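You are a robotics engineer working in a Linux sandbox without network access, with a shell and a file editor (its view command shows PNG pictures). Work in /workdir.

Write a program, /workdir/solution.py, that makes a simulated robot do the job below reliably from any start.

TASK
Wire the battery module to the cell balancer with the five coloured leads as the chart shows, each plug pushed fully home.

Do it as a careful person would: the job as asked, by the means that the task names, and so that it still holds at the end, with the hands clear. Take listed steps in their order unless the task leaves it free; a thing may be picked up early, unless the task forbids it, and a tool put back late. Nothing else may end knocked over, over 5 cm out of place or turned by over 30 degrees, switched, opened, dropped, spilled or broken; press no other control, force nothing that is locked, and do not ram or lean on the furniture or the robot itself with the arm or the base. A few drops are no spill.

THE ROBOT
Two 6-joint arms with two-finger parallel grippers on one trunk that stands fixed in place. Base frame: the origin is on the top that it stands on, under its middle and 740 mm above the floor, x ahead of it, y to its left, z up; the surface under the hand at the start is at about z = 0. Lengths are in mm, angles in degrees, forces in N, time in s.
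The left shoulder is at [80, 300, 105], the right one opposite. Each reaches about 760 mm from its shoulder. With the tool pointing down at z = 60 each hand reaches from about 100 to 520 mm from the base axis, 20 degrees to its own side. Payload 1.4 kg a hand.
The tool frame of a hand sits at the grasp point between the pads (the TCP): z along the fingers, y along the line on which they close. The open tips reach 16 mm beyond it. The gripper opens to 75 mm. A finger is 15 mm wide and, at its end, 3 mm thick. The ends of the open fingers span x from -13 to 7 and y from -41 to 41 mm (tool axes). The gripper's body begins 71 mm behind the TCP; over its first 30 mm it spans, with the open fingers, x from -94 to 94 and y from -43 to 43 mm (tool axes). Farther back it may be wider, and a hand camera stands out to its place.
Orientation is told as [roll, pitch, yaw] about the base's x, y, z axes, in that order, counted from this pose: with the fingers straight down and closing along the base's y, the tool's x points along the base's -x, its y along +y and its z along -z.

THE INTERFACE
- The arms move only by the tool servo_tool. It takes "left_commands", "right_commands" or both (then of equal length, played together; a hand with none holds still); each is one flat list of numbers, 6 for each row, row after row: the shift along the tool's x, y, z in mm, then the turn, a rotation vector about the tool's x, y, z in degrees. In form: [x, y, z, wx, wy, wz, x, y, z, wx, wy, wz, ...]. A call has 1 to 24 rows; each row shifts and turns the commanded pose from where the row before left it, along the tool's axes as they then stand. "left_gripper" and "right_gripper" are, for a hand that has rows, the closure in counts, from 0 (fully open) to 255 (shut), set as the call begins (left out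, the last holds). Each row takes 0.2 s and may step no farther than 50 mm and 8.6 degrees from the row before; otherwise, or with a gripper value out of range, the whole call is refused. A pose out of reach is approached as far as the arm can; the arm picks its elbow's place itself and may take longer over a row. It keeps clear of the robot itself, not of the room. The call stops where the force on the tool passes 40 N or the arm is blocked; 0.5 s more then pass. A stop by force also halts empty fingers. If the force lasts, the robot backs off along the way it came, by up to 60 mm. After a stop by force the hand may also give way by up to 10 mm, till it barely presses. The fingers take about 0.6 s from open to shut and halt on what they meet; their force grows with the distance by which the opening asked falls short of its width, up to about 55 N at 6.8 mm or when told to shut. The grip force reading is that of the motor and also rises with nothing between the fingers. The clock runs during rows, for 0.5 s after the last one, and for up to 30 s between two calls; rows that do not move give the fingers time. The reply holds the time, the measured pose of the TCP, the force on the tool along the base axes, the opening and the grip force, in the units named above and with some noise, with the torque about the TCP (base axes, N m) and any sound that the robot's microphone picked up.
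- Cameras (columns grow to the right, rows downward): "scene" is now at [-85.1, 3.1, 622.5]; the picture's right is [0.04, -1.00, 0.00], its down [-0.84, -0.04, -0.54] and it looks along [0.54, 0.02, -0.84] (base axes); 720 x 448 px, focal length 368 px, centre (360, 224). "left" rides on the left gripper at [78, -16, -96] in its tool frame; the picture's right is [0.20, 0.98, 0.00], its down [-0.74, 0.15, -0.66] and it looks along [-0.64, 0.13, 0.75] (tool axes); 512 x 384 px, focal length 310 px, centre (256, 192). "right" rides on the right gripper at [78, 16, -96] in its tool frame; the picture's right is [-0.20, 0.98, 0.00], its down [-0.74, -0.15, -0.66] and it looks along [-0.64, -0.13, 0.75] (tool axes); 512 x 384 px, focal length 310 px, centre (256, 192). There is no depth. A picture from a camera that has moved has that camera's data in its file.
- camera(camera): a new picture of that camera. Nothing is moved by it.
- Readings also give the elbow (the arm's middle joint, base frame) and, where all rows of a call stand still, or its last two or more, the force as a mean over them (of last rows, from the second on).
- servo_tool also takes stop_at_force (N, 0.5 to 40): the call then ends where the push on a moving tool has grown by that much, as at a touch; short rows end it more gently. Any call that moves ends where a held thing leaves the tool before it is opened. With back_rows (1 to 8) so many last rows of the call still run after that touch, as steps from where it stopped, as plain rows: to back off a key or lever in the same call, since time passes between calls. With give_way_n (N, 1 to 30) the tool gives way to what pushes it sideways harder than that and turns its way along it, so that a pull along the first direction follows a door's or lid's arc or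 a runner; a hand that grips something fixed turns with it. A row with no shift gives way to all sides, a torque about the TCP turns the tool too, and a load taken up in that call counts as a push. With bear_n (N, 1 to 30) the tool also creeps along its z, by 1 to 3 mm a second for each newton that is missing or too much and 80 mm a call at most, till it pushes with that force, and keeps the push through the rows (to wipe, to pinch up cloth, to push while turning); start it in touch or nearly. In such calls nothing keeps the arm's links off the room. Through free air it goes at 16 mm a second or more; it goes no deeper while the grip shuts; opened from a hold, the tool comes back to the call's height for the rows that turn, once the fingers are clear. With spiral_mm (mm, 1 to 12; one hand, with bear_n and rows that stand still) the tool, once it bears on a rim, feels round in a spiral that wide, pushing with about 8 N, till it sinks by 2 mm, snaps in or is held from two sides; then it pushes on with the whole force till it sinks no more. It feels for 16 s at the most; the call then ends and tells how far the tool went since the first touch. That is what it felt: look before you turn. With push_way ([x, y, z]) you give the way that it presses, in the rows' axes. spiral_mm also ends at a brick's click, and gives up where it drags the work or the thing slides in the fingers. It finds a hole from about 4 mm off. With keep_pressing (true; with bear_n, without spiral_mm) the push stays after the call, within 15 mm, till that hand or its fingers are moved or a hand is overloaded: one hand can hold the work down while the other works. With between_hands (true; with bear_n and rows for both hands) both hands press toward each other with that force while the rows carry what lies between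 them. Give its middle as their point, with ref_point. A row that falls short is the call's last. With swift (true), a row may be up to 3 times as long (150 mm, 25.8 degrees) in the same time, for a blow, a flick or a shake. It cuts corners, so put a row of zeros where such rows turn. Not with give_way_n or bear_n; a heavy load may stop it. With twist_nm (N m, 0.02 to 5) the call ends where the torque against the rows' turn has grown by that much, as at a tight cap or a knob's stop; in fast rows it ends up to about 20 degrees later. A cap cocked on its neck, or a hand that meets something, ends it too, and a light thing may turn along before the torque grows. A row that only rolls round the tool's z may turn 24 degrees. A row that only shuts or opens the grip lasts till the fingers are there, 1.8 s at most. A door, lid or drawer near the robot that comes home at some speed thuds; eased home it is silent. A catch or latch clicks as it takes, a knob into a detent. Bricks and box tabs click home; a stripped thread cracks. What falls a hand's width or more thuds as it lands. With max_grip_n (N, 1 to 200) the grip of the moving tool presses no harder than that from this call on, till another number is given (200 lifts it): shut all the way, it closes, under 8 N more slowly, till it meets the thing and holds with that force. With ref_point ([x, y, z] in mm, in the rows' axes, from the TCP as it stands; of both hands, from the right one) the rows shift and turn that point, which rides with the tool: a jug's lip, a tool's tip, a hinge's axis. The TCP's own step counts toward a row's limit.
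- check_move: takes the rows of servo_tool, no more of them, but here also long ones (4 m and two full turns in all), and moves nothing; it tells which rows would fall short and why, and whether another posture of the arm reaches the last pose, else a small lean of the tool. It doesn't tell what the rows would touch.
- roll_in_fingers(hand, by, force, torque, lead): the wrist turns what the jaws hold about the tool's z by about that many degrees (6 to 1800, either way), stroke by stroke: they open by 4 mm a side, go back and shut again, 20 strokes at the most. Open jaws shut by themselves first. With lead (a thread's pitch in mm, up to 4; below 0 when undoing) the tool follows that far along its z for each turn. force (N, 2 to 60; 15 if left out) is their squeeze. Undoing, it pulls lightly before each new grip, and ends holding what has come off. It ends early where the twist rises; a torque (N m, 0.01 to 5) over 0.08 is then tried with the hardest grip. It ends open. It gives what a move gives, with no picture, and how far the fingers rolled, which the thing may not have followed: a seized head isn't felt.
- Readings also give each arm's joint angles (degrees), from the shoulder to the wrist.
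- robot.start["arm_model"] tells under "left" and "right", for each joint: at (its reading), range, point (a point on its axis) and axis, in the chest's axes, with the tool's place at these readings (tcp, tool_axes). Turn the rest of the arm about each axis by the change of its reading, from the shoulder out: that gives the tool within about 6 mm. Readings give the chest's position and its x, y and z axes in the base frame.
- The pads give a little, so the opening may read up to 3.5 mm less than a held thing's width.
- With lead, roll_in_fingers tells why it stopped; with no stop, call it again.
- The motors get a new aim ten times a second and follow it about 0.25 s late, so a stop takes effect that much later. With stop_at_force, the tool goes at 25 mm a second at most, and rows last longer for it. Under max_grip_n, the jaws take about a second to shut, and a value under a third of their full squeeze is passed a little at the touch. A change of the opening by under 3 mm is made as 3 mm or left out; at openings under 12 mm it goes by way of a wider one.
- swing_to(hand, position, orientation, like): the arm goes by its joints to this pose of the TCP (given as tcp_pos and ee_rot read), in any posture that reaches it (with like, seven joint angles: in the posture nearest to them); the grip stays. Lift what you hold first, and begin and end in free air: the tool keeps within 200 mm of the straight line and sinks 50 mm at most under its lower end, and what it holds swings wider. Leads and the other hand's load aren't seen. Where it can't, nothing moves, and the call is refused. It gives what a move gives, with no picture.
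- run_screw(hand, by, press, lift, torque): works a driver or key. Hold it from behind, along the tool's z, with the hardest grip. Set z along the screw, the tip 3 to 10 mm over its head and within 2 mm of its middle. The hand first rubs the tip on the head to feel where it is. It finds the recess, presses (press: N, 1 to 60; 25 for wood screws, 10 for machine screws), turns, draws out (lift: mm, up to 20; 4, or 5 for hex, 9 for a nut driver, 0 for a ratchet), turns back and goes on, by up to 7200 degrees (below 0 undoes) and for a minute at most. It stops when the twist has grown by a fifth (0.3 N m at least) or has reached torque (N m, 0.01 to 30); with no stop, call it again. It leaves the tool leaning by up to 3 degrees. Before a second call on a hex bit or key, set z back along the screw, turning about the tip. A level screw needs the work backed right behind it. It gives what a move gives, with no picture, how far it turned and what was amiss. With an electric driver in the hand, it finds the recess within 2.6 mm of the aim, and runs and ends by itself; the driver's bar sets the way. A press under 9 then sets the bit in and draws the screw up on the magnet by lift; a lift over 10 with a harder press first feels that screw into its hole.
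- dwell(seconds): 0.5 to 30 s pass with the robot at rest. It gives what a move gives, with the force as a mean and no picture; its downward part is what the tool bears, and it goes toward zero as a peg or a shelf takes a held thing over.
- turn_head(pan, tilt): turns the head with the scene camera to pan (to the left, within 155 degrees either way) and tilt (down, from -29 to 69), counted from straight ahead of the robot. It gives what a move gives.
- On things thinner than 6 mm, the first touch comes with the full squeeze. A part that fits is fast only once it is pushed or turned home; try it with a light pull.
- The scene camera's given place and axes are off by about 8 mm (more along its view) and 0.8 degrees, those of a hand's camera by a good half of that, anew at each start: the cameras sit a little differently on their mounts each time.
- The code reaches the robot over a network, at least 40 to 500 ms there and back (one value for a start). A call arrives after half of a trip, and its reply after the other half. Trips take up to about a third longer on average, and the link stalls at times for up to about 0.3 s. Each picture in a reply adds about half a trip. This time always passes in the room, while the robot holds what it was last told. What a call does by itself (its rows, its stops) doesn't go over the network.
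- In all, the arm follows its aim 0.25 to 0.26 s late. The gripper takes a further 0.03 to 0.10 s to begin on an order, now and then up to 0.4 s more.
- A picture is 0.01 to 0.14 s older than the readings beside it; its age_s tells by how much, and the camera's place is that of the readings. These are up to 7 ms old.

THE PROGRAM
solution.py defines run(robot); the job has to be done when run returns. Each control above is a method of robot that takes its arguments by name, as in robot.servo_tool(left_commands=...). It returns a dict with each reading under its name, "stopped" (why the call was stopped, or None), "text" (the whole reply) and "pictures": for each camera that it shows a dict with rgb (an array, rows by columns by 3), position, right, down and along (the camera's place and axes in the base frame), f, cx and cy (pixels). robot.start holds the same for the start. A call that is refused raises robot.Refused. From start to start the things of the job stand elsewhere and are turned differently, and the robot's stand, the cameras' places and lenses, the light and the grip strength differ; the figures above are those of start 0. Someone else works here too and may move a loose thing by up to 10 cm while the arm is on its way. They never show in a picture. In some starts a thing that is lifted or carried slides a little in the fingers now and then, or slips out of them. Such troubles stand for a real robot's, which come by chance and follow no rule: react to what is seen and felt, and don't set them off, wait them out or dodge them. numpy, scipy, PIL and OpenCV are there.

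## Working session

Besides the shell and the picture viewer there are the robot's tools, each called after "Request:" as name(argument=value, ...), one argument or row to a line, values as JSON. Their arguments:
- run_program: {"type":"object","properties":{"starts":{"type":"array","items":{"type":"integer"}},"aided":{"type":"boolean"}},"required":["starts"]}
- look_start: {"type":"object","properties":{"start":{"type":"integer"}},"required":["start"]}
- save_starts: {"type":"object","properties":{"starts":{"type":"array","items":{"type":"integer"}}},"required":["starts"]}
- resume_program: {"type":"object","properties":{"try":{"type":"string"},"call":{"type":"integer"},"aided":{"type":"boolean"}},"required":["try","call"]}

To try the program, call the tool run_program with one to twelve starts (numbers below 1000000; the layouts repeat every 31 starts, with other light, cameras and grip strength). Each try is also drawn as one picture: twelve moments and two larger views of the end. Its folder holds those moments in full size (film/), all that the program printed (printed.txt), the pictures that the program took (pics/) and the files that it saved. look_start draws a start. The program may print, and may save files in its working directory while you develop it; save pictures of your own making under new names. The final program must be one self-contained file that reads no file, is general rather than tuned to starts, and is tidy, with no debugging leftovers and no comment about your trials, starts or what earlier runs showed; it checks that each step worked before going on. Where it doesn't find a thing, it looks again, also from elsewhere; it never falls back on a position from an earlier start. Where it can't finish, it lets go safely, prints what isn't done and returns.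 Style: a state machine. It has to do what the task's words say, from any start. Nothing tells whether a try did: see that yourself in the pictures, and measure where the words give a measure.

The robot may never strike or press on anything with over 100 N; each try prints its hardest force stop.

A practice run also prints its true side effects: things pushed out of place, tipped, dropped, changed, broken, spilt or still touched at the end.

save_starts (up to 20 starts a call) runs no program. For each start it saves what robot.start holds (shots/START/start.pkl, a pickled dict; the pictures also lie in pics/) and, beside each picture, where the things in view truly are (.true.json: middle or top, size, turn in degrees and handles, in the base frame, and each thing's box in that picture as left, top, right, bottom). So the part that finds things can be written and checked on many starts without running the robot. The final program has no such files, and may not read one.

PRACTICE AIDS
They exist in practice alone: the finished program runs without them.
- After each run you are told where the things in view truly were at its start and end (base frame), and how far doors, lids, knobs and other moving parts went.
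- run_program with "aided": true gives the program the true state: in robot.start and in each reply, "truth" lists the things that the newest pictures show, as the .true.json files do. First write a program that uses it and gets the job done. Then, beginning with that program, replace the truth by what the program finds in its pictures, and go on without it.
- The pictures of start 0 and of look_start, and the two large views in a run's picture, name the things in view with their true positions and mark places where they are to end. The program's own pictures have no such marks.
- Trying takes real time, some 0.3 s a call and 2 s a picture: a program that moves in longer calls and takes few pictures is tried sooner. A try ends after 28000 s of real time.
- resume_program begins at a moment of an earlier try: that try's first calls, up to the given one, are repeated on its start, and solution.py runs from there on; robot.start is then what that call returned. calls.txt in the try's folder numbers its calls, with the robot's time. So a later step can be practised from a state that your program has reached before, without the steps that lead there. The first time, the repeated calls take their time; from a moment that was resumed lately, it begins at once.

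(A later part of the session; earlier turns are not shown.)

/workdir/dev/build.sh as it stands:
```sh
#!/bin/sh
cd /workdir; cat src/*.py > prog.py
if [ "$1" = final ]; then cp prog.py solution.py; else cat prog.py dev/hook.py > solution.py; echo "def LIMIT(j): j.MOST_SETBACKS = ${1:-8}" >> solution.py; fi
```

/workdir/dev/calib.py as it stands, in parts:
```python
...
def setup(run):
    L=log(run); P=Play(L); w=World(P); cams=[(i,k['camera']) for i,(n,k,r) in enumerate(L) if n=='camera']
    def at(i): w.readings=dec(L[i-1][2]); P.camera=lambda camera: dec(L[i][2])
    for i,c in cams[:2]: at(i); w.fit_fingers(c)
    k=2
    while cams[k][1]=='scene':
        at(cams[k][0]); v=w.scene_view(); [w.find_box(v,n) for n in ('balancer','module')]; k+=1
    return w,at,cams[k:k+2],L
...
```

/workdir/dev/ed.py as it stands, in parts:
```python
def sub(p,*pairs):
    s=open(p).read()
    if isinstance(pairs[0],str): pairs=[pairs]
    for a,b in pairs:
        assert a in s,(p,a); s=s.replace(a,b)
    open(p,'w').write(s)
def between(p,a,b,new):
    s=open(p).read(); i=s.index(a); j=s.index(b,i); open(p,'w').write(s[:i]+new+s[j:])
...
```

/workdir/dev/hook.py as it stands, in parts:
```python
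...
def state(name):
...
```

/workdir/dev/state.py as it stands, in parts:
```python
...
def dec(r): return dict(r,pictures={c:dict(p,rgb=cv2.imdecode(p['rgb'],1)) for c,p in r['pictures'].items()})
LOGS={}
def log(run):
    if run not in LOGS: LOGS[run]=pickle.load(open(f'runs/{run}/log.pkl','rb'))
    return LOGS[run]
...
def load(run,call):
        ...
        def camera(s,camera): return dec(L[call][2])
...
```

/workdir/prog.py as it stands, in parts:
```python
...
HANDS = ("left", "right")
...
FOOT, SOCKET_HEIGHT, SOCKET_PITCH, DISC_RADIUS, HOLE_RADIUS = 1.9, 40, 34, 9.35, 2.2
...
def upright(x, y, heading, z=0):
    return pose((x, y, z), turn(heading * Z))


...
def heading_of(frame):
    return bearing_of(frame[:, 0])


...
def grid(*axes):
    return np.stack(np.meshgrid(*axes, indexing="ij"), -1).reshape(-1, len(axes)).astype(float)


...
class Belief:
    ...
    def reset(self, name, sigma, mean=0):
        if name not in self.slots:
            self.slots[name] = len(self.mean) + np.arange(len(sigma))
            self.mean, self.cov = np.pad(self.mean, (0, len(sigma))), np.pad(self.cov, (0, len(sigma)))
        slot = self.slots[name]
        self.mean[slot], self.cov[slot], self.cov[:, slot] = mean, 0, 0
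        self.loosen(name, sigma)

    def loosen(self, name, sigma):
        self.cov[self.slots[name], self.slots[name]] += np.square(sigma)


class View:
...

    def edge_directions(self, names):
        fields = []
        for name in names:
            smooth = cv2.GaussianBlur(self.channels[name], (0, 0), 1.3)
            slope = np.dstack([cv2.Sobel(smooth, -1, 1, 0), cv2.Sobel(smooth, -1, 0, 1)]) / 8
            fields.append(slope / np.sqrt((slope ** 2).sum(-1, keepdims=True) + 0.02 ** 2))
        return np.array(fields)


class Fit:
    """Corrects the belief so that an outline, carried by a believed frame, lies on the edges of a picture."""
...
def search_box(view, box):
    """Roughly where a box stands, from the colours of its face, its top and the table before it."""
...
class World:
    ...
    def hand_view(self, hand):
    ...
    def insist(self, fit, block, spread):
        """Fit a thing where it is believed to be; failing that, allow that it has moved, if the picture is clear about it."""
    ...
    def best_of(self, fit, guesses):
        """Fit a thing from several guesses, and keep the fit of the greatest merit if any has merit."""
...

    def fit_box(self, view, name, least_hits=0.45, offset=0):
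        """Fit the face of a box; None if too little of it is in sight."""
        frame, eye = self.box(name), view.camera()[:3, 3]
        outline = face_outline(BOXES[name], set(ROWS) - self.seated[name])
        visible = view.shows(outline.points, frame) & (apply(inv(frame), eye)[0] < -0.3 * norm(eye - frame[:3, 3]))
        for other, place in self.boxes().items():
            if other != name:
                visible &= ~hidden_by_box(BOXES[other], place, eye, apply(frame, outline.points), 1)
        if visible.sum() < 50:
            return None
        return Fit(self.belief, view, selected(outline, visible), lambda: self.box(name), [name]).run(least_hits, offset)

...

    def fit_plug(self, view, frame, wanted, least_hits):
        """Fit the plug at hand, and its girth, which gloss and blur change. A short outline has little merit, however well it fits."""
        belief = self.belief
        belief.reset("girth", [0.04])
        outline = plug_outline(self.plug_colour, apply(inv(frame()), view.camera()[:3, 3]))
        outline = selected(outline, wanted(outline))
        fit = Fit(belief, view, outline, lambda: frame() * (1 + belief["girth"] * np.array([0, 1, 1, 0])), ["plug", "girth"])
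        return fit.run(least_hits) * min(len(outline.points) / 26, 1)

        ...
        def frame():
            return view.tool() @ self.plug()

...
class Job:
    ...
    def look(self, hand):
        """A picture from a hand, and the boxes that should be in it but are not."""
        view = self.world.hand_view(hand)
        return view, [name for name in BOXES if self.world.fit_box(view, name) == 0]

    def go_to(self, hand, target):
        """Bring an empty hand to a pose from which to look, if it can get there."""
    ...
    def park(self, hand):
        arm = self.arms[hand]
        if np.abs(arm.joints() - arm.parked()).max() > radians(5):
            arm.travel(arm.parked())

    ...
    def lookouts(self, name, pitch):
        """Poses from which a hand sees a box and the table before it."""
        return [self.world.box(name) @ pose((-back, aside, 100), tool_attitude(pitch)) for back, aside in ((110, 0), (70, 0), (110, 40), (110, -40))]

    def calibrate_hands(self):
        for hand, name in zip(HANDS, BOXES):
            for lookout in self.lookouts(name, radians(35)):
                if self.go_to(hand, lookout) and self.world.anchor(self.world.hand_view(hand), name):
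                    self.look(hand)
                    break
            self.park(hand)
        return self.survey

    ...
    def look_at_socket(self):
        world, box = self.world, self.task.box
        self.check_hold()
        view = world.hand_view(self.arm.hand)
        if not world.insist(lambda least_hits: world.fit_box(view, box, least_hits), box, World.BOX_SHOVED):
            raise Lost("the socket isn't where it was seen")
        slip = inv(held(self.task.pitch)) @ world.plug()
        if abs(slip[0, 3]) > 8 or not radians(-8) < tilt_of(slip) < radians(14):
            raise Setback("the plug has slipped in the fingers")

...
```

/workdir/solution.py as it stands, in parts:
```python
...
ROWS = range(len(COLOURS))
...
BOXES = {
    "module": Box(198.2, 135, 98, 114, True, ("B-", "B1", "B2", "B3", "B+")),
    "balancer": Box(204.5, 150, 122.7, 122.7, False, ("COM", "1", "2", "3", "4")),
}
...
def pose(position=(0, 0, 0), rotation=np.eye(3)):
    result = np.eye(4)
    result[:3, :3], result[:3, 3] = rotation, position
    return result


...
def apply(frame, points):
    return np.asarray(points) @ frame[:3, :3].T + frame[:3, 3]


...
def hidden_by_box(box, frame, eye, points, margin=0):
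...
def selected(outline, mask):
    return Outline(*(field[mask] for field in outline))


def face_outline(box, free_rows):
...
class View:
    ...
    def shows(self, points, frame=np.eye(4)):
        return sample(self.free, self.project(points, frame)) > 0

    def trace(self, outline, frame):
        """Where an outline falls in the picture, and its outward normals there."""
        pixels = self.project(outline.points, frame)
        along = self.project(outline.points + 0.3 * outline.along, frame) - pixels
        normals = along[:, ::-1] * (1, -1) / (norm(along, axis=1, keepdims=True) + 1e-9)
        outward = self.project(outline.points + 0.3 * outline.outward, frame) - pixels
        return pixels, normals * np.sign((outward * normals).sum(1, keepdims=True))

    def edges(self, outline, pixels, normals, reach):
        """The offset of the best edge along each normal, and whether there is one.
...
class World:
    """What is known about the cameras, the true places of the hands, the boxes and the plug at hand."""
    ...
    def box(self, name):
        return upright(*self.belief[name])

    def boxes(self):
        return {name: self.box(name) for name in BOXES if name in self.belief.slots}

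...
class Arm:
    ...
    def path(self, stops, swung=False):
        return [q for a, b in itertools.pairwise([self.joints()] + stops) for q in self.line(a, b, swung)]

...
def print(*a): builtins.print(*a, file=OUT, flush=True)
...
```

View /workdir/tmp/a.png

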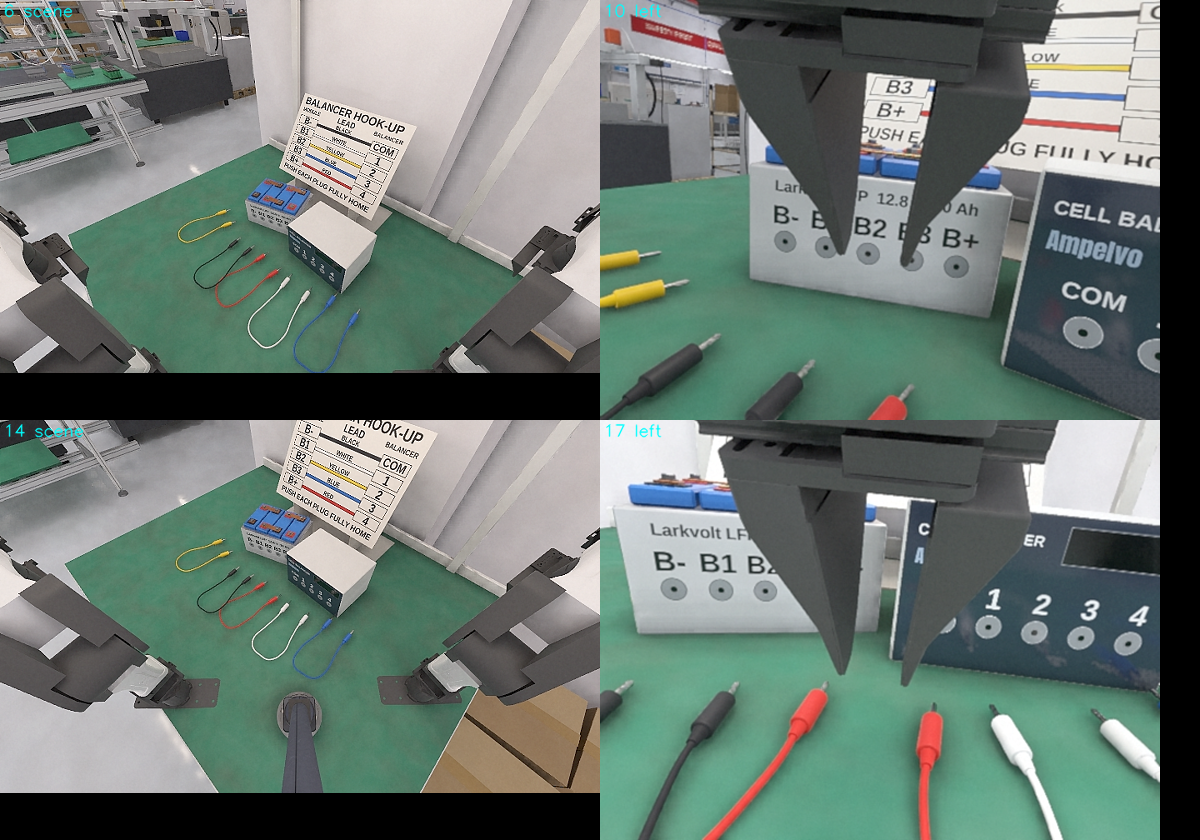

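```bash
cd /workdir && cat dev/replay.py; echo ------; cat dev/state.py; echo ------; cat dev/calib.py; echo -----; cat dev/opts.py; ls dev; ls shots | wc -l; ls runs | tr '\n' ' '
```

```text
# replay(run, hook): run the try's own program on its log; hook(i, job, reply) after each call is asked
import sys; sys.path.insert(0,'dev')
from state import *
def replay(run,hook,last=10**9):
    L=log(run); spec=importlib.util.spec_from_file_location('S',f'runs/{run}/solution.py'); S=importlib.util.module_from_spec(spec); spec.loader.exec_module(S)
    class End(BaseException): pass
    class Play:
        class Refused(Exception): pass
        def __init__(s): s.start=dec(L[0][2]); s.i=0
        def __getattr__(s,name):
            def g(**k):
                s.i+=1
                if s.i>=len(L) or s.i>last or L[s.i][0]!=name: raise End
                hook(s.i,S.JOB,L[s.i][2]); return dec(L[s.i][2])
            return g
    try: S.run(Play())
    except End: pass
    return S
------
# load(run, call): present code's World/Planner in the state that the run's own program had just before that call
import sys,pickle,os,glob,importlib.util; sys.path.insert(0,'.'); os.environ['OUTF']='tmp/replay.txt'
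import numpy as np, cv2, prog
from prog import *
np.set_printoptions(suppress=True,precision=1,linewidth=200)
def brief(F): return f"({F[0,3]:.0f} {F[1,3]:.0f} h{np.degrees(heading_of(F)):.0f})"
def dec(r): return dict(r,pictures={c:dict(p,rgb=cv2.imdecode(p['rgb'],1)) for c,p in r['pictures'].items()})
LOGS={}
def log(run):
    if run not in LOGS: LOGS[run]=pickle.load(open(f'runs/{run}/log.pkl','rb'))
    return LOGS[run]
def states(run):
    f=f'tmp/state_{run}.pkl'; L=log(run)
    if not os.path.exists(f):
        spec=importlib.util.spec_from_file_location('S',f'runs/{run}/solution.py'); S=importlib.util.module_from_spec(spec); spec.loader.exec_module(S); out={}
        class End(BaseException): pass
        class Play:
            class Refused(Exception): pass
            def __init__(s): s.start=dec(L[0][2]); s.i=0
            def __getattr__(s,name):
                def g(**k):
                    s.i+=1
                    if s.i>=len(L) or L[s.i][0]!=name: raise End
                    if name=='camera':
                        w=S.JOB.world; out[s.i]=pickle.dumps((w.belief.slots,w.belief.mean,w.belief.cov,w.seated,w.last_seen_from,{k:v for k,v in w.readings.items() if k!='pictures'},w.plug_colour,w.plug_base,w.holder))
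                    return dec(L[s.i][2])
                return g
        try: S.run(Play())
        except End: pass
        pickle.dump(out,open(f,'wb'))
    return pickle.load(open(f,'rb'))
def load(run,call):
    L=log(run)
    class R:
        start=dec(L[0][2])
        def camera(s,camera): return dec(L[call][2])
    j=Job(R()); w=j.world
    w.belief.slots,w.belief.mean,w.belief.cov,w.seated,w.last_seen_from,w.readings,w.plug_colour,w.plug_base,w.holder=pickle.loads(states(run)[call])
    for k,n in (('girth',1),('plug',6)):
        if k not in w.belief.slots: w.belief.reset(k,[0]*n)
    j.planner=Planner(w,j.arms,dict(black=0,white=1,yellow=2,blue=3,red=4))
    return j
def scene_calls(run): return [i for i,(n,k,r) in enumerate(log(run)) if n=='camera' and k['camera']=='scene']
def truth(run,call,colour): return [(t['centre'],t['yaw']+90) for t in log(run)[call][2].get('truth',[]) if t['name']==colour+' banana plug']
------
# calib.py RUN... : replay the calibration of recorded runs with the present sight code; optional extra error (env ERR="dx dy dyaw")
import sys,glob,os,time; sys.path.insert(0,'.'); sys.path.insert(0,'dev')
from state import log,dec
from prog import *
import prog
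class Play:
    class Refused(Exception): pass
    def __init__(s,L): s.L=L; s.start=dec(L[0][2])
def setup(run):
    L=log(run); P=Play(L); w=World(P); cams=[(i,k['camera']) for i,(n,k,r) in enumerate(L) if n=='camera']
    def at(i): w.readings=dec(L[i-1][2]); P.camera=lambda camera: dec(L[i][2])
    for i,c in cams[:2]: at(i); w.fit_fingers(c)
    k=2
    while cams[k][1]=='scene':
        at(cams[k][0]); v=w.scene_view(); [w.find_box(v,n) for n in ('balancer','module')]; k+=1
    return w,at,cams[k:k+2],L
if __name__=='__main__':
  for pat in sys.argv[1:]:
    for d in sorted(glob.glob(f'runs/{pat}*')):
        run=d[5:]
        if not os.path.exists(d+'/log.pkl'): continue
        w,at,cams,L=setup(run); line=run+' '
        for (i,c),name in zip(cams,BOXES):
            at(i); v=w.hand_view(c)
            f=Fit(w.belief,v,face_outline(BOXES[name],ROWS),lambda: w.box(name),[name]); p0,_,J=f.linearised(); sp=np.sqrt(np.diag(J.mean(0)@f.cov@J.mean(0).T))
            t=time.time(); w.anchor(v,name); h=[w.fit_box(v,n) for n in BOXES]; p1=f.linearised()[0]
            line+=f"| {c[0]} spread {sp.round()} moved {(p1-p0).mean(0).round()} hits {[x and round(float(x),2) for x in h]} {time.time()-t:.1f}s "
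        print(line,*[np.r_[w.belief[n][:2].round(),np.degrees(w.belief[n][2]).round()] for n in BOXES])
-----
# opts.py: per layout and socket, the best push per hand (lean:strength)
import sys,pickle; sys.path.insert(0,'.')
from prog import *
import prog
BX=pickle.load(open('tmp/boxes.pkl','rb'))
def job_for(n):
    class R: start=pickle.load(open(f'shots/{n}/start.pkl','rb'))
    j=Job(R()); w=j.world
    for name,F in zip(('module','balancer'),BX[n]): w.belief.reset(name,(1,1,.01),(F[0,3],F[1,3],heading_of(F)))
    j.planner=Planner(w,j.arms,dict(black=0,white=1,yellow=2,blue=3,red=4)); return j
if __name__=='__main__':
  for n in range(31):
    j=job_for(n); line=f'{n:2d} '
    for box in BOXES:
        for row in ROWS:
            S=j.world.socket(box,row); cell=''
            for h,arm in j.arms.items():
                o=min(j.planner.ways_to_push(arm,S),default=None)
                if o:
                    q=arm.reaches(S@rolled(o[1])@inv(HELD),RELEASE_WIDTH,0); cell+=f'{h[0]}{np.degrees(o[1]):+.0f}:{arm.strength(q,S[:3,0],HELD[:3,3]):.0f}'
            line+=f'{cell:17s}'
        line+='|'
    print(line)
arch.py
ba.py
back.py
build.sh
calib.py
calib1.py
calib2.py
col.py
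d3.py
dims.py
draws.py
e1.py
e2.py
e3.py
e4.py
e5.py
e6.py
e7.py
e8.py
ed.py
evalfit.py
evalheld.py
fake.py
film.py
fing.py
fing2.py
first.py
force.py
gapq.py
heldtest.py
hook.py
hull.py
jl.py
joint.py
kin.py
layouts.py
lib0.py
mkres.sh
noise.py
opts.py
order.py
pic.py
pics.py
plan.py
plot.py
probe.py
probe_an.py
prof.py
prof2.py
pushes.py
quiet.py
reach.py
rect.py
replay.py
res17.py
seg.sh
snap.py
state.py
stats.py
stiff.py
sum.sh
t_chart.py
t_chart2.py
t_layer.py
t_plug.py
t_scene.py
task.py
touch.py
tq.py
track.py
40
003_start0 004_start0 004_start4 005_start0 006_start0 007_start0 008_start0 009_start0 010_start0 011_start0 011_start1 011_start3 011_start5 012_start0 013_start0 013_start3 013_start6 013_start8 014_start0 014_start3 014_start6 015_start0 015_start3 016_start12 016_start2 016_start6 016_start9 017_start2 018_start9 019_start12 019_start2 019_start6 019_start9 020_start12 020_start2 020_start6 020_start9 021_start1 021_start2 021_start21 021_start23 021_start6 021_start8 022_start31 022_start34 022_start35 022_start36 022_start38 022_start41 022_start42 022_start44 022_start45 022_start46 022_start47 022_start48 023_start62 023_start65 023_start72 023_start80 023_start81 023_start82 023_start84 023_start86 024_start81 024_start82 024_start87 024_start88 024_start89 024_start90 024_start91 024_start92 025_start113 025_start118 025_start120 025_start121 025_start122 025_start123 025_start153 025_start91 
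```

```bash
cd /workdir && sed -n 122,178p src/b_sight.py; grep -h "fit\[" runs/025_start1*/out.txt runs/024*/out.txt | grep -E "module|balancer" | awk '{split($4,a,"="); b=int(a[2]*20)/20; h[$2" "b]++} END{for(k in h) print k, h[k]}' | sort | tr '\n' ';'
```

```text
        self.focal, self.centre = picture["f"], np.array([picture["cx"], picture["cy"]]) - 0.5
        rgb = cv2.GaussianBlur(picture["rgb"].astype(np.float32), (0, 0), 0.7)
        table = rgb[(rgb[..., 1] > 1.3 * rgb[..., 0]) & (rgb[..., 1] > 1.05 * rgb[..., 2]) & (rgb[..., 1] > 70)]
        gain = TABLE_COLOUR / (np.median(table, 0) if len(table) > 3000 else 135 * TABLE_COLOUR)
        rgb, self.brightest = rgb * gain.astype(np.float32), 250 * gain
        self.blend, self.linear = rgb ** BLUR_GAMMA, rgb ** GAMMA
        r, g, b = np.moveaxis(rgb, -1, 0)
        total = r + g + b + 0.3
        light, green = np.log(total / 3 + 0.08), 4 * (g - 0.7 * r - 0.3 * b) / total
        self.channels = {
            "light": light, "green": green,
            "red": 2 * (r - np.maximum(g, b)) / total,
            "yellow": 2.5 * (np.minimum(r, g) - b) / total,
            "blue": 3 * (b - np.maximum(r, g)) / total,
            "white": np.log(rgb.min(-1) + 0.2),
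            "black": -0.5 * light - green,
        }
        self.free = np.zeros(r.shape, np.uint8)
        self.free[3:-3, 3:-3] = 1
        self.free_of_fixtures = self.free

    def likeness(self, name):
        """How much each pixel looks like a surface of that colour, from 0 to 1."""
        channel, zero, one = {"green": ("green", 0.2, 0.4), "white": ("white", -0.1, 0.25),
                              "blue": ("blue", 0, 0.4), "black": ("light", -0.2, -0.5)}[name]
        return ramp(self.channels[channel], zero, one)

    def project(self, points, frame=np.eye(4)):
        local = apply(inv(self.camera()) @ frame, points)
        return np.where(local[..., 2:] > 1, local[..., :2] / np.maximum(local[..., 2:], 1) * self.focal + self.centre, -99)

    def cover(self, points, frame=np.eye(4), margin=3):
        """Mark the convex hull of some points as hiding what lies behind it."""
        local = apply(inv(self.camera()) @ frame, points)
        pixels = self.project(np.asarray(points)[local[:, 2] > 10], frame)
        if len(pixels) > 2:
            hull = cv2.convexHull(np.round(pixels).astype(np.int32))
            cv2.fillConvexPoly(self.free, hull, 0)
            cv2.polylines(self.free, [hull], True, 0, max(1, 2 * margin))

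    def shows(self, points, frame=np.eye(4)):
        return sample(self.free, self.project(points, frame)) > 0

    def trace(self, outline, frame):
        """Where an outline falls in the picture, and its outward normals there."""
        pixels = self.project(outline.points, frame)
        along = self.project(outline.points + 0.3 * outline.along, frame) - pixels
        normals = along[:, ::-1] * (1, -1) / (norm(along, axis=1, keepdims=True) + 1e-9)
        outward = self.project(outline.points + 0.3 * outline.outward, frame) - pixels
        return pixels, normals * np.sign((outward * normals).sum(1, keepdims=True))

    def edges(self, outline, pixels, normals, reach):
        """The offset of the best edge along each normal, and whether there is one.

        A colour channel picks the edge. Plain contrast then places it, since the channels favour one side of a blurred edge.
        """
        steps = np.arange(-reach - 2.5, reach + 2.51, 0.5)
balancer 0.1 1;balancer 0.35 2;balancer 0.4 2;balancer 0.45 2;balancer 0.5 4;balancer 0.55 4;balancer 0.6 11;balancer 0.65 17;balancer 0.7 40;balancer 0.75 83;balancer 0.8 152;balancer 0.85 150;balancer 0.9 110;balancer 0.95 146;balancer 1 4;module 0.25 1;module 0.3 2;module 0.35 3;module 0.4 2;module 0.45 2;module 0.5 2;module 0.6 10;module 0.65 21;module 0.7 41;module 0.75 86;module 0.8 82;module 0.85 136;module 0.9 186;module 0.95 143;module 1 5;
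```

```bash
cd /workdir && cat > dev/rivals.py <<'EOF'
# rivals.py RUN... : replay; at each accepted box fit, the hits of the outline one socket to either side
import sys,glob,os,importlib.util,pickle; sys.path.insert(0,'.'); sys.path.insert(0,'dev')
from state import *
def go(run):
    L=log(run); spec=importlib.util.spec_from_file_location('S',f'runs/{run}/solution.py'); S=importlib.util.module_from_spec(spec); spec.loader.exec_module(S); out=[]
    class End(BaseException): pass
    class Play:
        class Refused(Exception): pass
        def __init__(s): s.start=dec(L[0][2]); s.i=0
        def __getattr__(s,name):
            def g(**k):
                s.i+=1
                if s.i>=len(L) or L[s.i][0]!=name: raise End
                return dec(L[s.i][2])
            return g
    P=Play(); fb=S.World.fit_box
    def hits(w,view,name,frame):
        eye=view.camera()[:3,3]; o=face_outline(BOXES[name],set(ROWS)-w.seated[name]); vis=view.shows(o.points,frame)
        for other,place in w.boxes().items():
            if other!=name: vis&=~hidden_by_box(BOXES[other],place,eye,apply(frame,o.points),1)
        if vis.sum()<30: return 0,0
        o=selected(o,vis); m,f=view.edges(o,*view.trace(o,frame),1.5); return np.mean(f&(np.abs(m)<0.8)),vis.sum()
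    def fit_box(w,view,name,*a):
        r=fb(w,view,name,*a)
        if r:
            h=[hits(w,view,name,w.box(name)@pose(s*34*Y)) for s in (0,-1,1)]
            out.append((run,P.i,S.STATE[0],view.blocks[0].split()[0],name,r,h[0][0],max(h[1][0],h[2][0]),h[0][1],len(w.seated[name])))
        return r
    S.World.fit_box=fit_box
    try: S.run(P)
    except End: pass
    LOGS.clear(); pickle.dump(out,open(f'tmp/riv_{run}.pkl','wb'))
for run in sys.argv[1:]: go(run)
EOF
(python3 dev/rivals.py 025_start91 025_start122 025_start118 025_start113 023_start82 024_start90 > tmp/r1.txt 2>&1 &
python3 dev/rivals.py 025_start153 025_start121 025_start120 025_start123 024_start91 024_start87 > tmp/r2.txt 2>&1; wait); cat tmp/r1.txt tmp/r2.txt | tail; cat > tmp/riv.py <<'EOF'
import pickle,glob,numpy as np
for f in sorted(glob.glob('tmp/riv_*.pkl')):
    R=pickle.load(open(f,'rb'))
    for cam in ('scene','hand'):
        r=[x for x in R if (x[3]=='scene')==(cam=='scene')]; d=np.array([x[6]-x[7] for x in r])
        print(f[8:-4],cam,len(r),'margin pct',np.percentile(d,[0,2,10,50]).round(2),[f"{x[1]}{x[2][:4]}{x[4][0]} {x[6]:.2f}/{x[7]:.2f} n{x[8]}" for x in r if x[6]-x[7]<0.03][:5])
EOF
python3 tmp/riv.py
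```

```text
seated 10 setbacks 5
seated 10 setbacks 1
seated 0 setbacks 14
seated 10 setbacks 2
seated 10 setbacks 4
seated 10 setbacks 2
seated 10 setbacks 1
seated 10 setbacks 3
seated 4 setbacks 18
seated 10 setbacks 5
023_start82 scene 30 margin pct [0.14 0.15 0.15 0.2 ] []
023_start82 hand 13 margin pct [-0.24 -0.24 -0.24 -0.18] ['12calib 0.72/0.91 n189', '16apprm 0.75/0.99 n157', '16apprb 0.88/0.97 n156', '27carrm 0.77/0.96 n175', '29entem 0.90/0.97 n117']
024_start87 scene 31 margin pct [0.15 0.15 0.16 0.18] []
024_start87 hand 79 margin pct [-0.05 -0.04 -0.01  0.15] ['30carrm 0.91/0.90 n182', '32entem 0.93/0.94 n136', '34entem 0.93/0.92 n129', '50apprb 0.94/0.94 n127', '94entem 0.89/0.92 n121']
024_start90 scene 24 margin pct [0.1  0.1  0.11 0.2 ] []
024_start90 hand 73 margin pct [-0.06 -0.05 -0.    0.18] ['35entem 0.87/0.88 n158', '66enteb 0.88/0.88 n116', '68enteb 0.83/0.89 n115', '92carrm 0.93/0.92 n163', '94entem 0.95/0.97 n128']
024_start91 scene 12 margin pct [-0.02 -0.02 -0.01  0.1 ] ['111survm 0.73/0.74 n124', '143survm 0.69/0.72 n124']
024_start91 hand 31 margin pct [-0.08 -0.05 -0.    0.17] ['95carrm 0.93/0.92 n134', '97entem 0.95/0.93 n121', '99entem 0.94/0.94 n121', '126carrb 0.85/0.86 n132', '128enteb 0.84/0.86 n113']
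025_start113 scene 24 margin pct [0.14 0.15 0.18 0.22] []
025_start113 hand 73 margin pct [-0.06 -0.05 -0.    0.13] ['22apprb 0.88/0.88 n147', '32carrm 0.89/0.89 n177', '34entem 0.94/0.92 n125', '129entem 0.90/0.87 n151', '131entem 0.90/0.90 n147']
025_start118 scene 32 margin pct [0.13 0.13 0.14 0.17] []
025_start118 hand 82 margin pct [-0.07 -0.06 -0.02  0.15] ['23apprb 0.89/0.89 n114', '36entem 0.93/0.93 n132', '38entem 0.93/0.94 n123', '100carrm 0.91/0.90 n160', '102entem 0.85/0.92 n118']
025_start120 scene 24 margin pct [0.01 0.01 0.02 0.15] ['123survm 0.75/0.74 n144', '156survm 0.74/0.72 n143', '190survm 0.73/0.71 n143', '227survm 0.73/0.73 n113']
025_start120 hand 68 margin pct [-0.02 -0.01  0.02  0.13] ['16calim 1.00/1.00 n79', '64apprm 0.98/0.95 n105', '107carrm 0.94/0.92 n157', '109entem 0.95/0.92 n123', '111entem 0.93/0.92 n121']
025_start121 scene 26 margin pct [0.14 0.15 0.15 0.23] []
025_start121 hand 69 margin pct [-0.12 -0.04  0.    0.12] ['15calib 0.71/0.82 n181', '68enteb 0.81/0.86 n115', '70enteb 0.80/0.83 n115', '95carrm 0.95/0.94 n167', '97entem 0.95/0.97 n123']
025_start122 scene 25 margin pct [-0.05 -0.05 -0.04  0.06] ['114survm 0.70/0.72 n125', '146survm 0.70/0.72 n125', '167survm 0.70/0.73 n125', '201survm 0.70/0.70 n125', '236survm 0.67/0.73 n92']
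025_start122 hand 58 margin pct [-0.08 -0.05 -0.01  0.15] ['65carrb 0.84/0.83 n177', '67enteb 0.81/0.79 n155', '69enteb 0.82/0.80 n154', '98carrm 0.87/0.91 n122', '100entem 0.94/0.94 n111']
025_start123 scene 28 margin pct [0.16 0.16 0.17 0.2 ] []
025_start123 hand 83 margin pct [-0.1  -0.04 -0.02  0.17] ['34carrm 0.93/0.94 n172', '36entem 0.92/0.90 n145', '38entem 0.89/0.90 n148', '66carrb 0.92/0.90 n179', '68enteb 0.89/0.88 n149']
025_start153 scene 27 margin pct [-0.08 -0.07 -0.05  0.05] ['116survm 0.69/0.71 n125', '151survm 0.70/0.72 n125', '172survm 0.70/0.72 n125', '206survm 0.70/0.72 n125', '249survm 0.67/0.71 n93']
025_start153 hand 58 margin pct [-0.05 -0.04 -0.01  0.16] ['17apprb 0.89/0.88 n109', '99carrm 0.89/0.90 n131', '103entem 0.95/0.98 n122', '132carrb 0.81/0.85 n124', '134enteb 0.82/0.83 n114']
025_start91 scene 30 margin pct [-0.06 -0.06 -0.05  0.09] ['6studm 0.58/0.55 n138', '14survm 0.60/0.61 n136', '47survm 0.62/0.68 n134', '64survm 0.63/0.70 n134', '80survm 0.66/0.70 n134']
025_start91 hand 15 margin pct [-0.24 -0.22 -0.14  0.07] ['10calim 0.75/0.99 n158', '17apprb 0.67/0.65 n140', '32carrb 0.68/0.77 n184', '34enteb 0.64/0.79 n165', '36enteb 0.64/0.77 n160']
```

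```bash
cd /workdir && cat > tmp/riv.py <<'EOF'
import pickle,glob,numpy as np
for f in sorted(glob.glob('tmp/riv_*.pkl')):
    R=pickle.load(open(f,'rb'))
    r=[x for x in R if x[3]!='scene']
    print(f[8:-4],len(r),[f"{x[1]}{x[2][:4]}{x[4][0]} {x[6]:.2f}/{x[7]:.2f} n{x[8]}" for x in r if x[6]<0.82 and x[6]-x[7]<-0.03][:9])
EOF
python3 tmp/riv.py; cat dev/ed.py
```

```text
023_start82 13 ['12calib 0.72/0.91 n189', '16apprm 0.75/0.99 n157', '27carrm 0.77/0.96 n175', '129apprm 0.67/0.89 n109', '129apprb 0.67/0.91 n135', '163apprm 0.66/0.88 n119', '163apprb 0.69/0.89 n171']
024_start87 79 ['423apprb 0.66/0.71 n68']
024_start90 73 ['133enteb 0.79/0.86 n126', '142enteb 0.81/0.86 n120']
024_start91 31 []
025_start113 73 ['191enteb 0.77/0.83 n128', '193enteb 0.74/0.80 n126']
025_start118 82 ['154enteb 0.80/0.86 n118', '156enteb 0.74/0.80 n115', '497entem 0.81/0.85 n90']
025_start120 68 []
025_start121 69 ['15calib 0.71/0.82 n181', '68enteb 0.81/0.86 n115']
025_start122 58 ['130carrb 0.78/0.86 n117', '132enteb 0.82/0.86 n105', '134enteb 0.81/0.86 n104']
025_start123 83 ['331enteb 0.81/0.84 n99']
025_start153 58 ['132carrb 0.81/0.85 n124', '136enteb 0.82/0.87 n110']
025_start91 15 ['10calim 0.75/0.99 n158', '32carrb 0.68/0.77 n184', '34enteb 0.64/0.79 n165', '36enteb 0.64/0.77 n160', '50regrb 0.59/0.72 n137']
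def sub(p,*pairs):
    s=open(p).read()
    if isinstance(pairs[0],str): pairs=[pairs]
    for a,b in pairs:
        assert a in s,(p,a); s=s.replace(a,b)
    open(p,'w').write(s)
def between(p,a,b,new):
    s=open(p).read(); i=s.index(a); j=s.index(b,i); open(p,'w').write(s[:i]+new+s[j:])
A,B,C,D,J=('src/'+n+'.py' for n in ('a_geometry','b_sight','c_world','d_motion','e_job'))
```

```bash
cd /workdir && cp -r src tmp/src_025 && cat > tmp/e1.py <<'EOF'
import sys; sys.path.insert(0,'dev')
from ed import *
between(C,'    def fit_box(self','    def fit_plug(self','''    def face_in_sight(self, view, name, frame):
        eye, outline = view.camera()[:3, 3], face_outline(BOXES[name], set(ROWS) - self.seated[name])
        visible = view.shows(outline.points, frame) & (apply(inv(frame), eye)[0] < -0.3 * norm(eye - frame[:3, 3]))
        for other, place in self.boxes().items():
            if other != name:
                visible &= ~hidden_by_box(BOXES[other], place, eye, apply(frame, outline.points), 1)
        return selected(outline, visible)

    def fit_box(self, view, name, least_hits=0.45, offset=0):
        """Fit the face of a box; None if too little of it is in sight."""
        outline = self.face_in_sight(view, name, self.box(name))
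        if len(outline.points) < 50:
            return None
        return Fit(self.belief, view, outline, lambda: self.box(name), [name]).run(least_hits, offset)

    def anchor(self, view, name, least_hits):
        """Fit a box that may lie far from where it is believed to be. One socket looks like the next, so several fits compete."""
        return self.best_of(lambda *offset: self.fit_box(view, name, least_hits, offset) or 0, grid((0, -22, 22), (0, -34, 34), 0))

    def one_socket_off(self, view, name):
        """Whether a box matches a picture poorly where it is believed to be, and clearly better one socket to the side."""
        frames = [self.box(name) @ pose(side * SOCKET_PITCH * Y) for side in (0, -1, 1)]
        here, *aside = (view.share_on_edges(self.face_in_sight(view, name, frame), frame) for frame in frames)
        return here < min(0.8, max(aside) - 0.12)

    def find_box(self, view, name):
        """Follow a box where it is believed to be, else search the whole picture for it."""
        if name in self.belief.slots and self.fit_box(view, name):
            return True
        place = search_box(view, BOXES[name])
        if place is None:
            return False
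        self.belief.reset(name, (25, 25, 0.07), place)
        return self.anchor(view, name, 0.45)

''')
sub(B,'''    def edge_directions(self, names):''','''    def share_on_edges(self, outline, frame):
        if len(outline.points) < 30:
            return 0
        misses, found = self.edges(outline, *self.trace(outline, frame), 1.5)
        return np.mean(found & (np.abs(misses) < 0.8))

    def edge_directions(self, names):''')
sub(J,('''        return view, [name for name in BOXES if self.world.fit_box(view, name) == 0]
''','''        fits = {name: self.world.fit_box(view, name) for name in BOXES}
        return view, [name for name, hits in fits.items() if hits == 0 or (hits and self.world.one_socket_off(view, name))]
'''),
('''        for hand, name in zip(HANDS, BOXES):
            for lookout in self.lookouts(name, radians(35)):
                if self.go_to(hand, lookout) and self.world.anchor(self.world.hand_view(hand), name):
                    self.look(hand)
                    break
            self.park(hand)
''','''        """Let each hand look at each box from close by. The module's face is small and pale in the head's picture, so it is found anew."""
        self.world.belief.loosen("module", (20, 20, 0.03))
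        for hand in HANDS:
            for name in ("balancer", "module"):
                for lookout in self.lookouts(name, radians(35)):
                    if self.go_to(hand, lookout) and self.world.anchor(self.world.hand_view(hand), name, 0.7):
                        break
            self.park(hand)
'''),
('''        if not world.insist(lambda least_hits: world.fit_box(view, box, least_hits), box, World.BOX_SHOVED):
''','''        if not world.insist(lambda least_hits: world.fit_box(view, box, least_hits), box, World.BOX_SHOVED) or world.one_socket_off(view, box):
'''))
EOF
python3 tmp/e1.py && sh dev/build.sh 14 && cat > dev/scene0.py <<'EOF'
# scene0.py RUN... : the first head picture of recorded runs with the present find_box; the module relative to the balancer against the run's final belief
import sys,glob,os,time,re; sys.path.insert(0,'.'); sys.path.insert(0,'dev')
from calib import *
import state
for pat in sys.argv[1:]:
    for d in sorted(glob.glob(f'runs/{pat}*')):
        run=d[5:]
        if not os.path.exists(d+'/log.pkl'): continue
        t=time.time(); w,at,cams,L=setup(run); m=[t for t in L[0][2]['truth'] if 'module' in t['name']][0]
        T=upright(*m['centre'][:2],radians(m['yaw']+90))@pose(-67.5*X); e=inv(T)@w.box('module'); b=w.belief['balancer']
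        print(run,'module err',e[:2,3].round(),round(np.degrees(heading_of(e)),1),'bal',b[:2].round(),round(np.degrees(b[2])),f'{time.time()-t:.1f}s'); state.LOGS.clear()
EOF
python3 dev/scene0.py 025 024 023_start82
```

```text
025_start113 module err [-1. -9.] -0.3 bal [ 415. -147.] -1 2.1s
025_start118 module err [ 3. -2.] -0.1 bal [423. -91.] 0 2.1s
025_start120 module err [15. -8.] -0.1 bal [ 436. -141.] 0 2.1s
025_start121 module err [ -2. -13.] 0.1 bal [ 417. -251.] -1 2.2s
025_start122 module err [6. 4.] 0.0 bal [348. -40.] -45 2.5s
025_start123 module err [-3. -3.] 0.6 bal [ 418. -140.] 0 2.3s
025_start153 module err [ 3. 10.] -0.9 bal [348. -30.] -46 2.5s
025_start91 module err [-8.  3.] 1.4 bal [338. -38.] -44 2.0s
024_start81 module err [ 4. -1.] 0.4 bal [ 425. -139.] 0 2.2s
024_start82 module err [ 22. -11.] 0.4 bal [ 442. -151.] 0 2.2s
024_start87 module err [5. 8.] -0.4 bal [424. -80.] 0 2.2s
024_start88 module err [ 0. -6.] 0.3 bal [ 421. -144.] 0 2.2s
024_start89 module err [-1.  4.] -0.1 bal [ 418. -135.] 0 2.2s
024_start90 module err [-11.  -7.] 0.0 bal [ 407. -246.] -1 2.2s
024_start91 module err [-2.  7.] 1.0 bal [344. -36.] -44 2.1s
024_start92 module err [-0. -0.] 0.4 bal [ 420. -138.] 0 2.3s
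023_start82 module err [ 23. -11.] 0.6 bal [ 442. -151.] 0 2.2s
```

```bash
cd /workdir && for s in 120 113; do grep -n -B9 -A8 "!! stop" runs/025_start$s/out.txt | grep -v "fit\[" | cut -c1-175; echo; done; grep -n -B12 -A6 "grasp: a pose" runs/025_start118/out.txt | grep -v "fit\[" | cut -c1-170
```

```text
361-      looked tip [-8.5 -0.5  1.4] true [-10.   0.   1.] p-0 h0
362-      creep err [-1.1  0.2  0.3] tip [-5.1  0.2  0.6] true [-7.  1.  0.] p-0 h0
363-      creep err [-0.6 -1.  -0.4] tip [ 7.4 -1.  -0.1] true [6.  0.5 0. ] p-0 h1
364-      push (4, 0, 0) tip [10.8 -1.   0.7] true [9. 0. 0.] p-0 h0 F [-4.6, -2.1, 0.3] bend [-3.8  1.2]
365-      push (10, 0, 0) tip [16.6 -1.   0.6] true [14.  0.  0.] p-0 h0 F [-12.7, -5.7, 0.5] bend [-8.3  3.5]
366-    feel (0, 0.3) True tip [16.6 -1.   0.6] true [14.  0.  0.] p-0 h0
367-[182] t=303.6 push_home
368:      !! stop stopped in row 2 (right hand): the force on the tool passed its limit at 40 N (the readings are from after the
369-      heard snap
370-      push (15, 0, 0) tip [19.8 -0.9  0.5] true [18.  0.  0.] p-0 h0 F [-0.1, -0.6, -1.1] bend [0. 0.]
371-     tip [19.8 -0.9  0.5] true [18.  0.  0.] p-0 h0 w 10.9 [ 0.3 -0.1  0.4] [-0.1 -0.1]
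372-[183] t=304.6 let_go
373-      move n=7 at [375.7 -85.2 108.9] err [ 1.  -0.5 -2.5] 
374-      move n=20 at [ 189.4 -487.   169.3] err [-2.5  1.4 -0.7] 
375-[189] t=316.9 survey

552-      creep err [-4.2 -0.6  0.7] tip [ 3.8 -0.4  1. ] true [ 0.9 -2.  -0.4] p3 h-2
553-      push (4, 0, 0) tip [11.5  2.5  2.6] true [ 7.9 -0.5  0.1] p4 h-1 F [-8.1, 5.7, -1.2] bend [-4.3  2.1]
554-      push (10, 0, 0) tip [16.2  5.3  3. ] true [10.  -0.5 -0.4] p3 h-1 F [-11.4, 4.2, -0.1] bend [-7.8  5.6]
555-    feel (0, 0.3) True tip [16.2  5.3  3. ] true [10.  -0.5 -0.4] p3 h-1
556-[252] t=409.3 push_home
557-      push (15, 0, 0) tip [18.7  8.3  3.4] true [11.  -0.5 -0.4] p3 h-1 F [-21.3, 7.7, 0.8] bend [-11.7   8.5]
558-      push (20, 0, 0) tip [20.5 10.4  3.8] true [11.  -0.5 -0.4] p3 h-1 F [-25.1, 8.1, -1.3] bend [-16.2  12.1]
559-      heard snap
560-      push (24, 0, 0) tip [29.2 11.7  3.8] true [18.   0.  -0.5] p1 h0 F [-27.3, 8.7, -0.8] bend [-17.4  14.3]
561:      !! stop stopped in row 2 (left hand): the force on the tool passed its limit at 40 N (the readings are from after the 
562-      push (27, 0, 0) tip [21.   2.5  1. ] true [18.   0.   0.5] p1 h0 F [0.3, -3.9, -0.5] bend [0. 0.]
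563-     tip [21.   2.5  1. ] true [18.   0.   0.5] p1 h0 w 10.6 [-1.4  0.   0.6] [-2.9  0.1]
564-[256] t=413.4 let_go
565-      move n=5 at [372.8 -79.9 110.9] err [ 5.5  9.2 -5. ] 
566-      move n=24 at [188.9 488.2 167.7] err [-3.  -0.2 -2.3] 
567-[262] t=426.4 survey

494-[223] t=390.6 approach
495-      move n=20 at [ 312.  -127.9   74.2] err [ 0.1  0.2 -1.1] 
497-      plugs white 0.88(334 -175 6 h-68) 0.78(328 -95 6 h128)
499-      lying err [-21.3   0.2  -0.4] -178.2
501-      lying err [-16.1   0.2   3.1] -178.6
503-      lying err [-20.1   0.3   1.4] -178.0
504-     err [-21.3   0.2  -0.4] -178.2 w 23.2 [-6.   0.5 -0.1] [1.2 2.4]
505-[226] t=398.2 grasp
506:grasp: a pose is out of reach
507-[226] t=398.2 recover
508-[227] t=399.7 withdraw
509-      move n=2 at [ 312.6 -130.8   92.3] err [-0.7 -1.  -2.7] 
510-      move n=19 at [ 192.3 -486.9  169.5] err [ 0.4  1.5 -0.5] 
511-[230] t=408.1 survey
```

```bash
cd /workdir && grep -n -B14 -A3 "enter: the socket isn't" runs/025_start153/out.txt | cut -c1-170; echo; grep -n -B22 -A3 "enter: the plug has slipped" runs/025_start123/out.txt | cut -c1-170
```

```text
701-      fit[358] girth n=12 hits=0.67 REJ d=[ 0. -0.  0.] [0. 0. 0.]
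702-      fit[358] girth n=12 hits=0.50 REJ d=[0. 0. 0.] [0. 0. 0.]
703-      fit[358] balancer n=79 hits=0.56 ok d=[ 0.   1.9 -0.4] [0.1 0.2 0.2]
704-      looked tip [-14.8  -2.7   3. ] true [ -9.8 -12.2   2.5] p-1 h1
705-      creep err [0.1 0.3 0.9] tip [-9.1  0.3  1.2] true [-4.2 -9.4  1. ] p-0 h1
706-      fit[360] girth n=27 hits=0.78 ok d=[0.  0.1 0. ] [-0.  -0.   0.1]
707-      fit[360] girth n=27 hits=0.78 ok d=[ 0.2  0.1 -0. ] [-0.  -0.   0.1]
708-      fit[360] girth n=40 hits=0.28 REJ d=[ 0. -0. -0.] [0. 0. 0.]
709-      fit[360] girth n=25 hits=0.20 REJ d=[ 0. -0.  0.] [0. 0. 0.]
710-      fit[360] girth n=16 hits=0.88 ok d=[-0.6  0.1 -2.7] [-0.   9.9  0.1]
711-      fit[360] girth n=12 hits=0.67 REJ d=[ 0. -0.  0.] [0. 0. 0.]
712-      fit[360] girth n=12 hits=0.67 REJ d=[ 0. -0.  0.] [0. 0. 0.]
713-      fit[360] balancer n=77 hits=0.49 REJ d=[0. 0. 0.] [0. 0. 0.]
714-      fit[360] balancer n=77 hits=0.53 REJ d=[0. 0. 0.] [0. 0. 0.]
715:enter: the socket isn't where it was seen
716-[360] t=636.9 recover
717-[361] t=638.8 set_down
718-      move n=2 at [267.5 -16.3  45. ] err [ 0.2  2.7 -3.7] 

392-      push (10, 0, 0) tip [ 4.8  1.9 -2.1] true [ 0.9 -1.  -7.4] p5 h-2 F [-14.4, 5.9, -0.6] bend [-9.3  6.7]
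393-      move n=2 at [363.3 -95.5  36.1] err [ -3.3   4.7 -11.4] tip [-11.6   6.8 -14.5] true [-10.2   8.  -19.9] p6 h0
394-    feel (0, 0.3) False tip [-13.2   6.8 -14.6] true [-10.2   8.  -19.9] p6 h0
395-      move n=5 at [ 357.7 -100.5   44.3] err [-2.6  1.5 -5.8] tip [-18.7   1.5  -5.9] true [-18.1   0.5 -10.4] p5 h-1
396-      fit[178] girth n=26 hits=0.69 ok d=[ 0.5  0.  -1.5] [-0.   2.7  0.1]
397-      fit[178] girth n=27 hits=0.85 ok d=[ 1.  -0.1 -0.9] [ 0.   2.5 -0.1]
398-      fit[178] girth n=40 hits=0.60 REJ d=[-0.  0. -0.] [0. 0. 0.]
399-      fit[178] girth n=26 hits=0.58 REJ d=[ 0. -0.  0.] [0. 0. 0.]
400-      fit[178] girth n=16 hits=0.81 ok d=[ 0.4 -0.  -3.6] [-0.  11.9  0. ]
401-      fit[178] girth n=12 hits=0.42 REJ d=[0. 0. 0.] [0. 0. 0.]
402-      fit[178] girth n=12 hits=0.58 REJ d=[ 0.  0. -0.] [0. 0. 0.]
403-      fit[178] balancer n=127 hits=0.81 ok d=[0.2 0.2 0.8] [-0. -0.  0.]
404-      looked tip [-17.3   1.3 -10.3] true [-18.1   0.5 -10.4] p5 h-1
405-      creep err [ 1.7 -1.7  0.4] tip [-7.3 -1.7  0.7] true [-8.1 -2.   1.1] p4 h-2
406-      fit[180] girth n=37 hits=0.59 ok d=[-0.1  0.  -0.1] [-0.  -0.1  0.1]
407-      fit[180] girth n=37 hits=0.59 REJ d=[ 0. -0.  0.] [0. 0. 0.]
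408-      fit[180] girth n=40 hits=0.70 ok d=[-2.4  0.2 -2.6] [0.  1.1 0.2]
409-      fit[180] girth n=25 hits=0.40 REJ d=[ 0. -0.  0.] [0. 0. 0.]
410-      fit[180] girth n=26 hits=0.73 ok d=[0.7 0.1 2.6] [ 0. -2. -0.]
411-      fit[180] girth n=12 hits=0.83 ok d=[ 1.3  0.1 -0.5] [ 0.   7.5 -0. ]
412-      fit[180] girth n=12 hits=0.75 ok d=[2.1 0.3 4.5] [ 0.  -1.1 -0.1]
413-      fit[180] balancer n=135 hits=0.79 ok d=[-0.1  0.3 -0. ] [0. 0. 0.]
414:enter: the plug has slipped in the fingers
415-[180] t=375.5 recover
416-[181] t=377.8 set_down
417-      move n=2 at [350.6 -96.6  48.9] err [-0.7  4.5 -5.1] 
```

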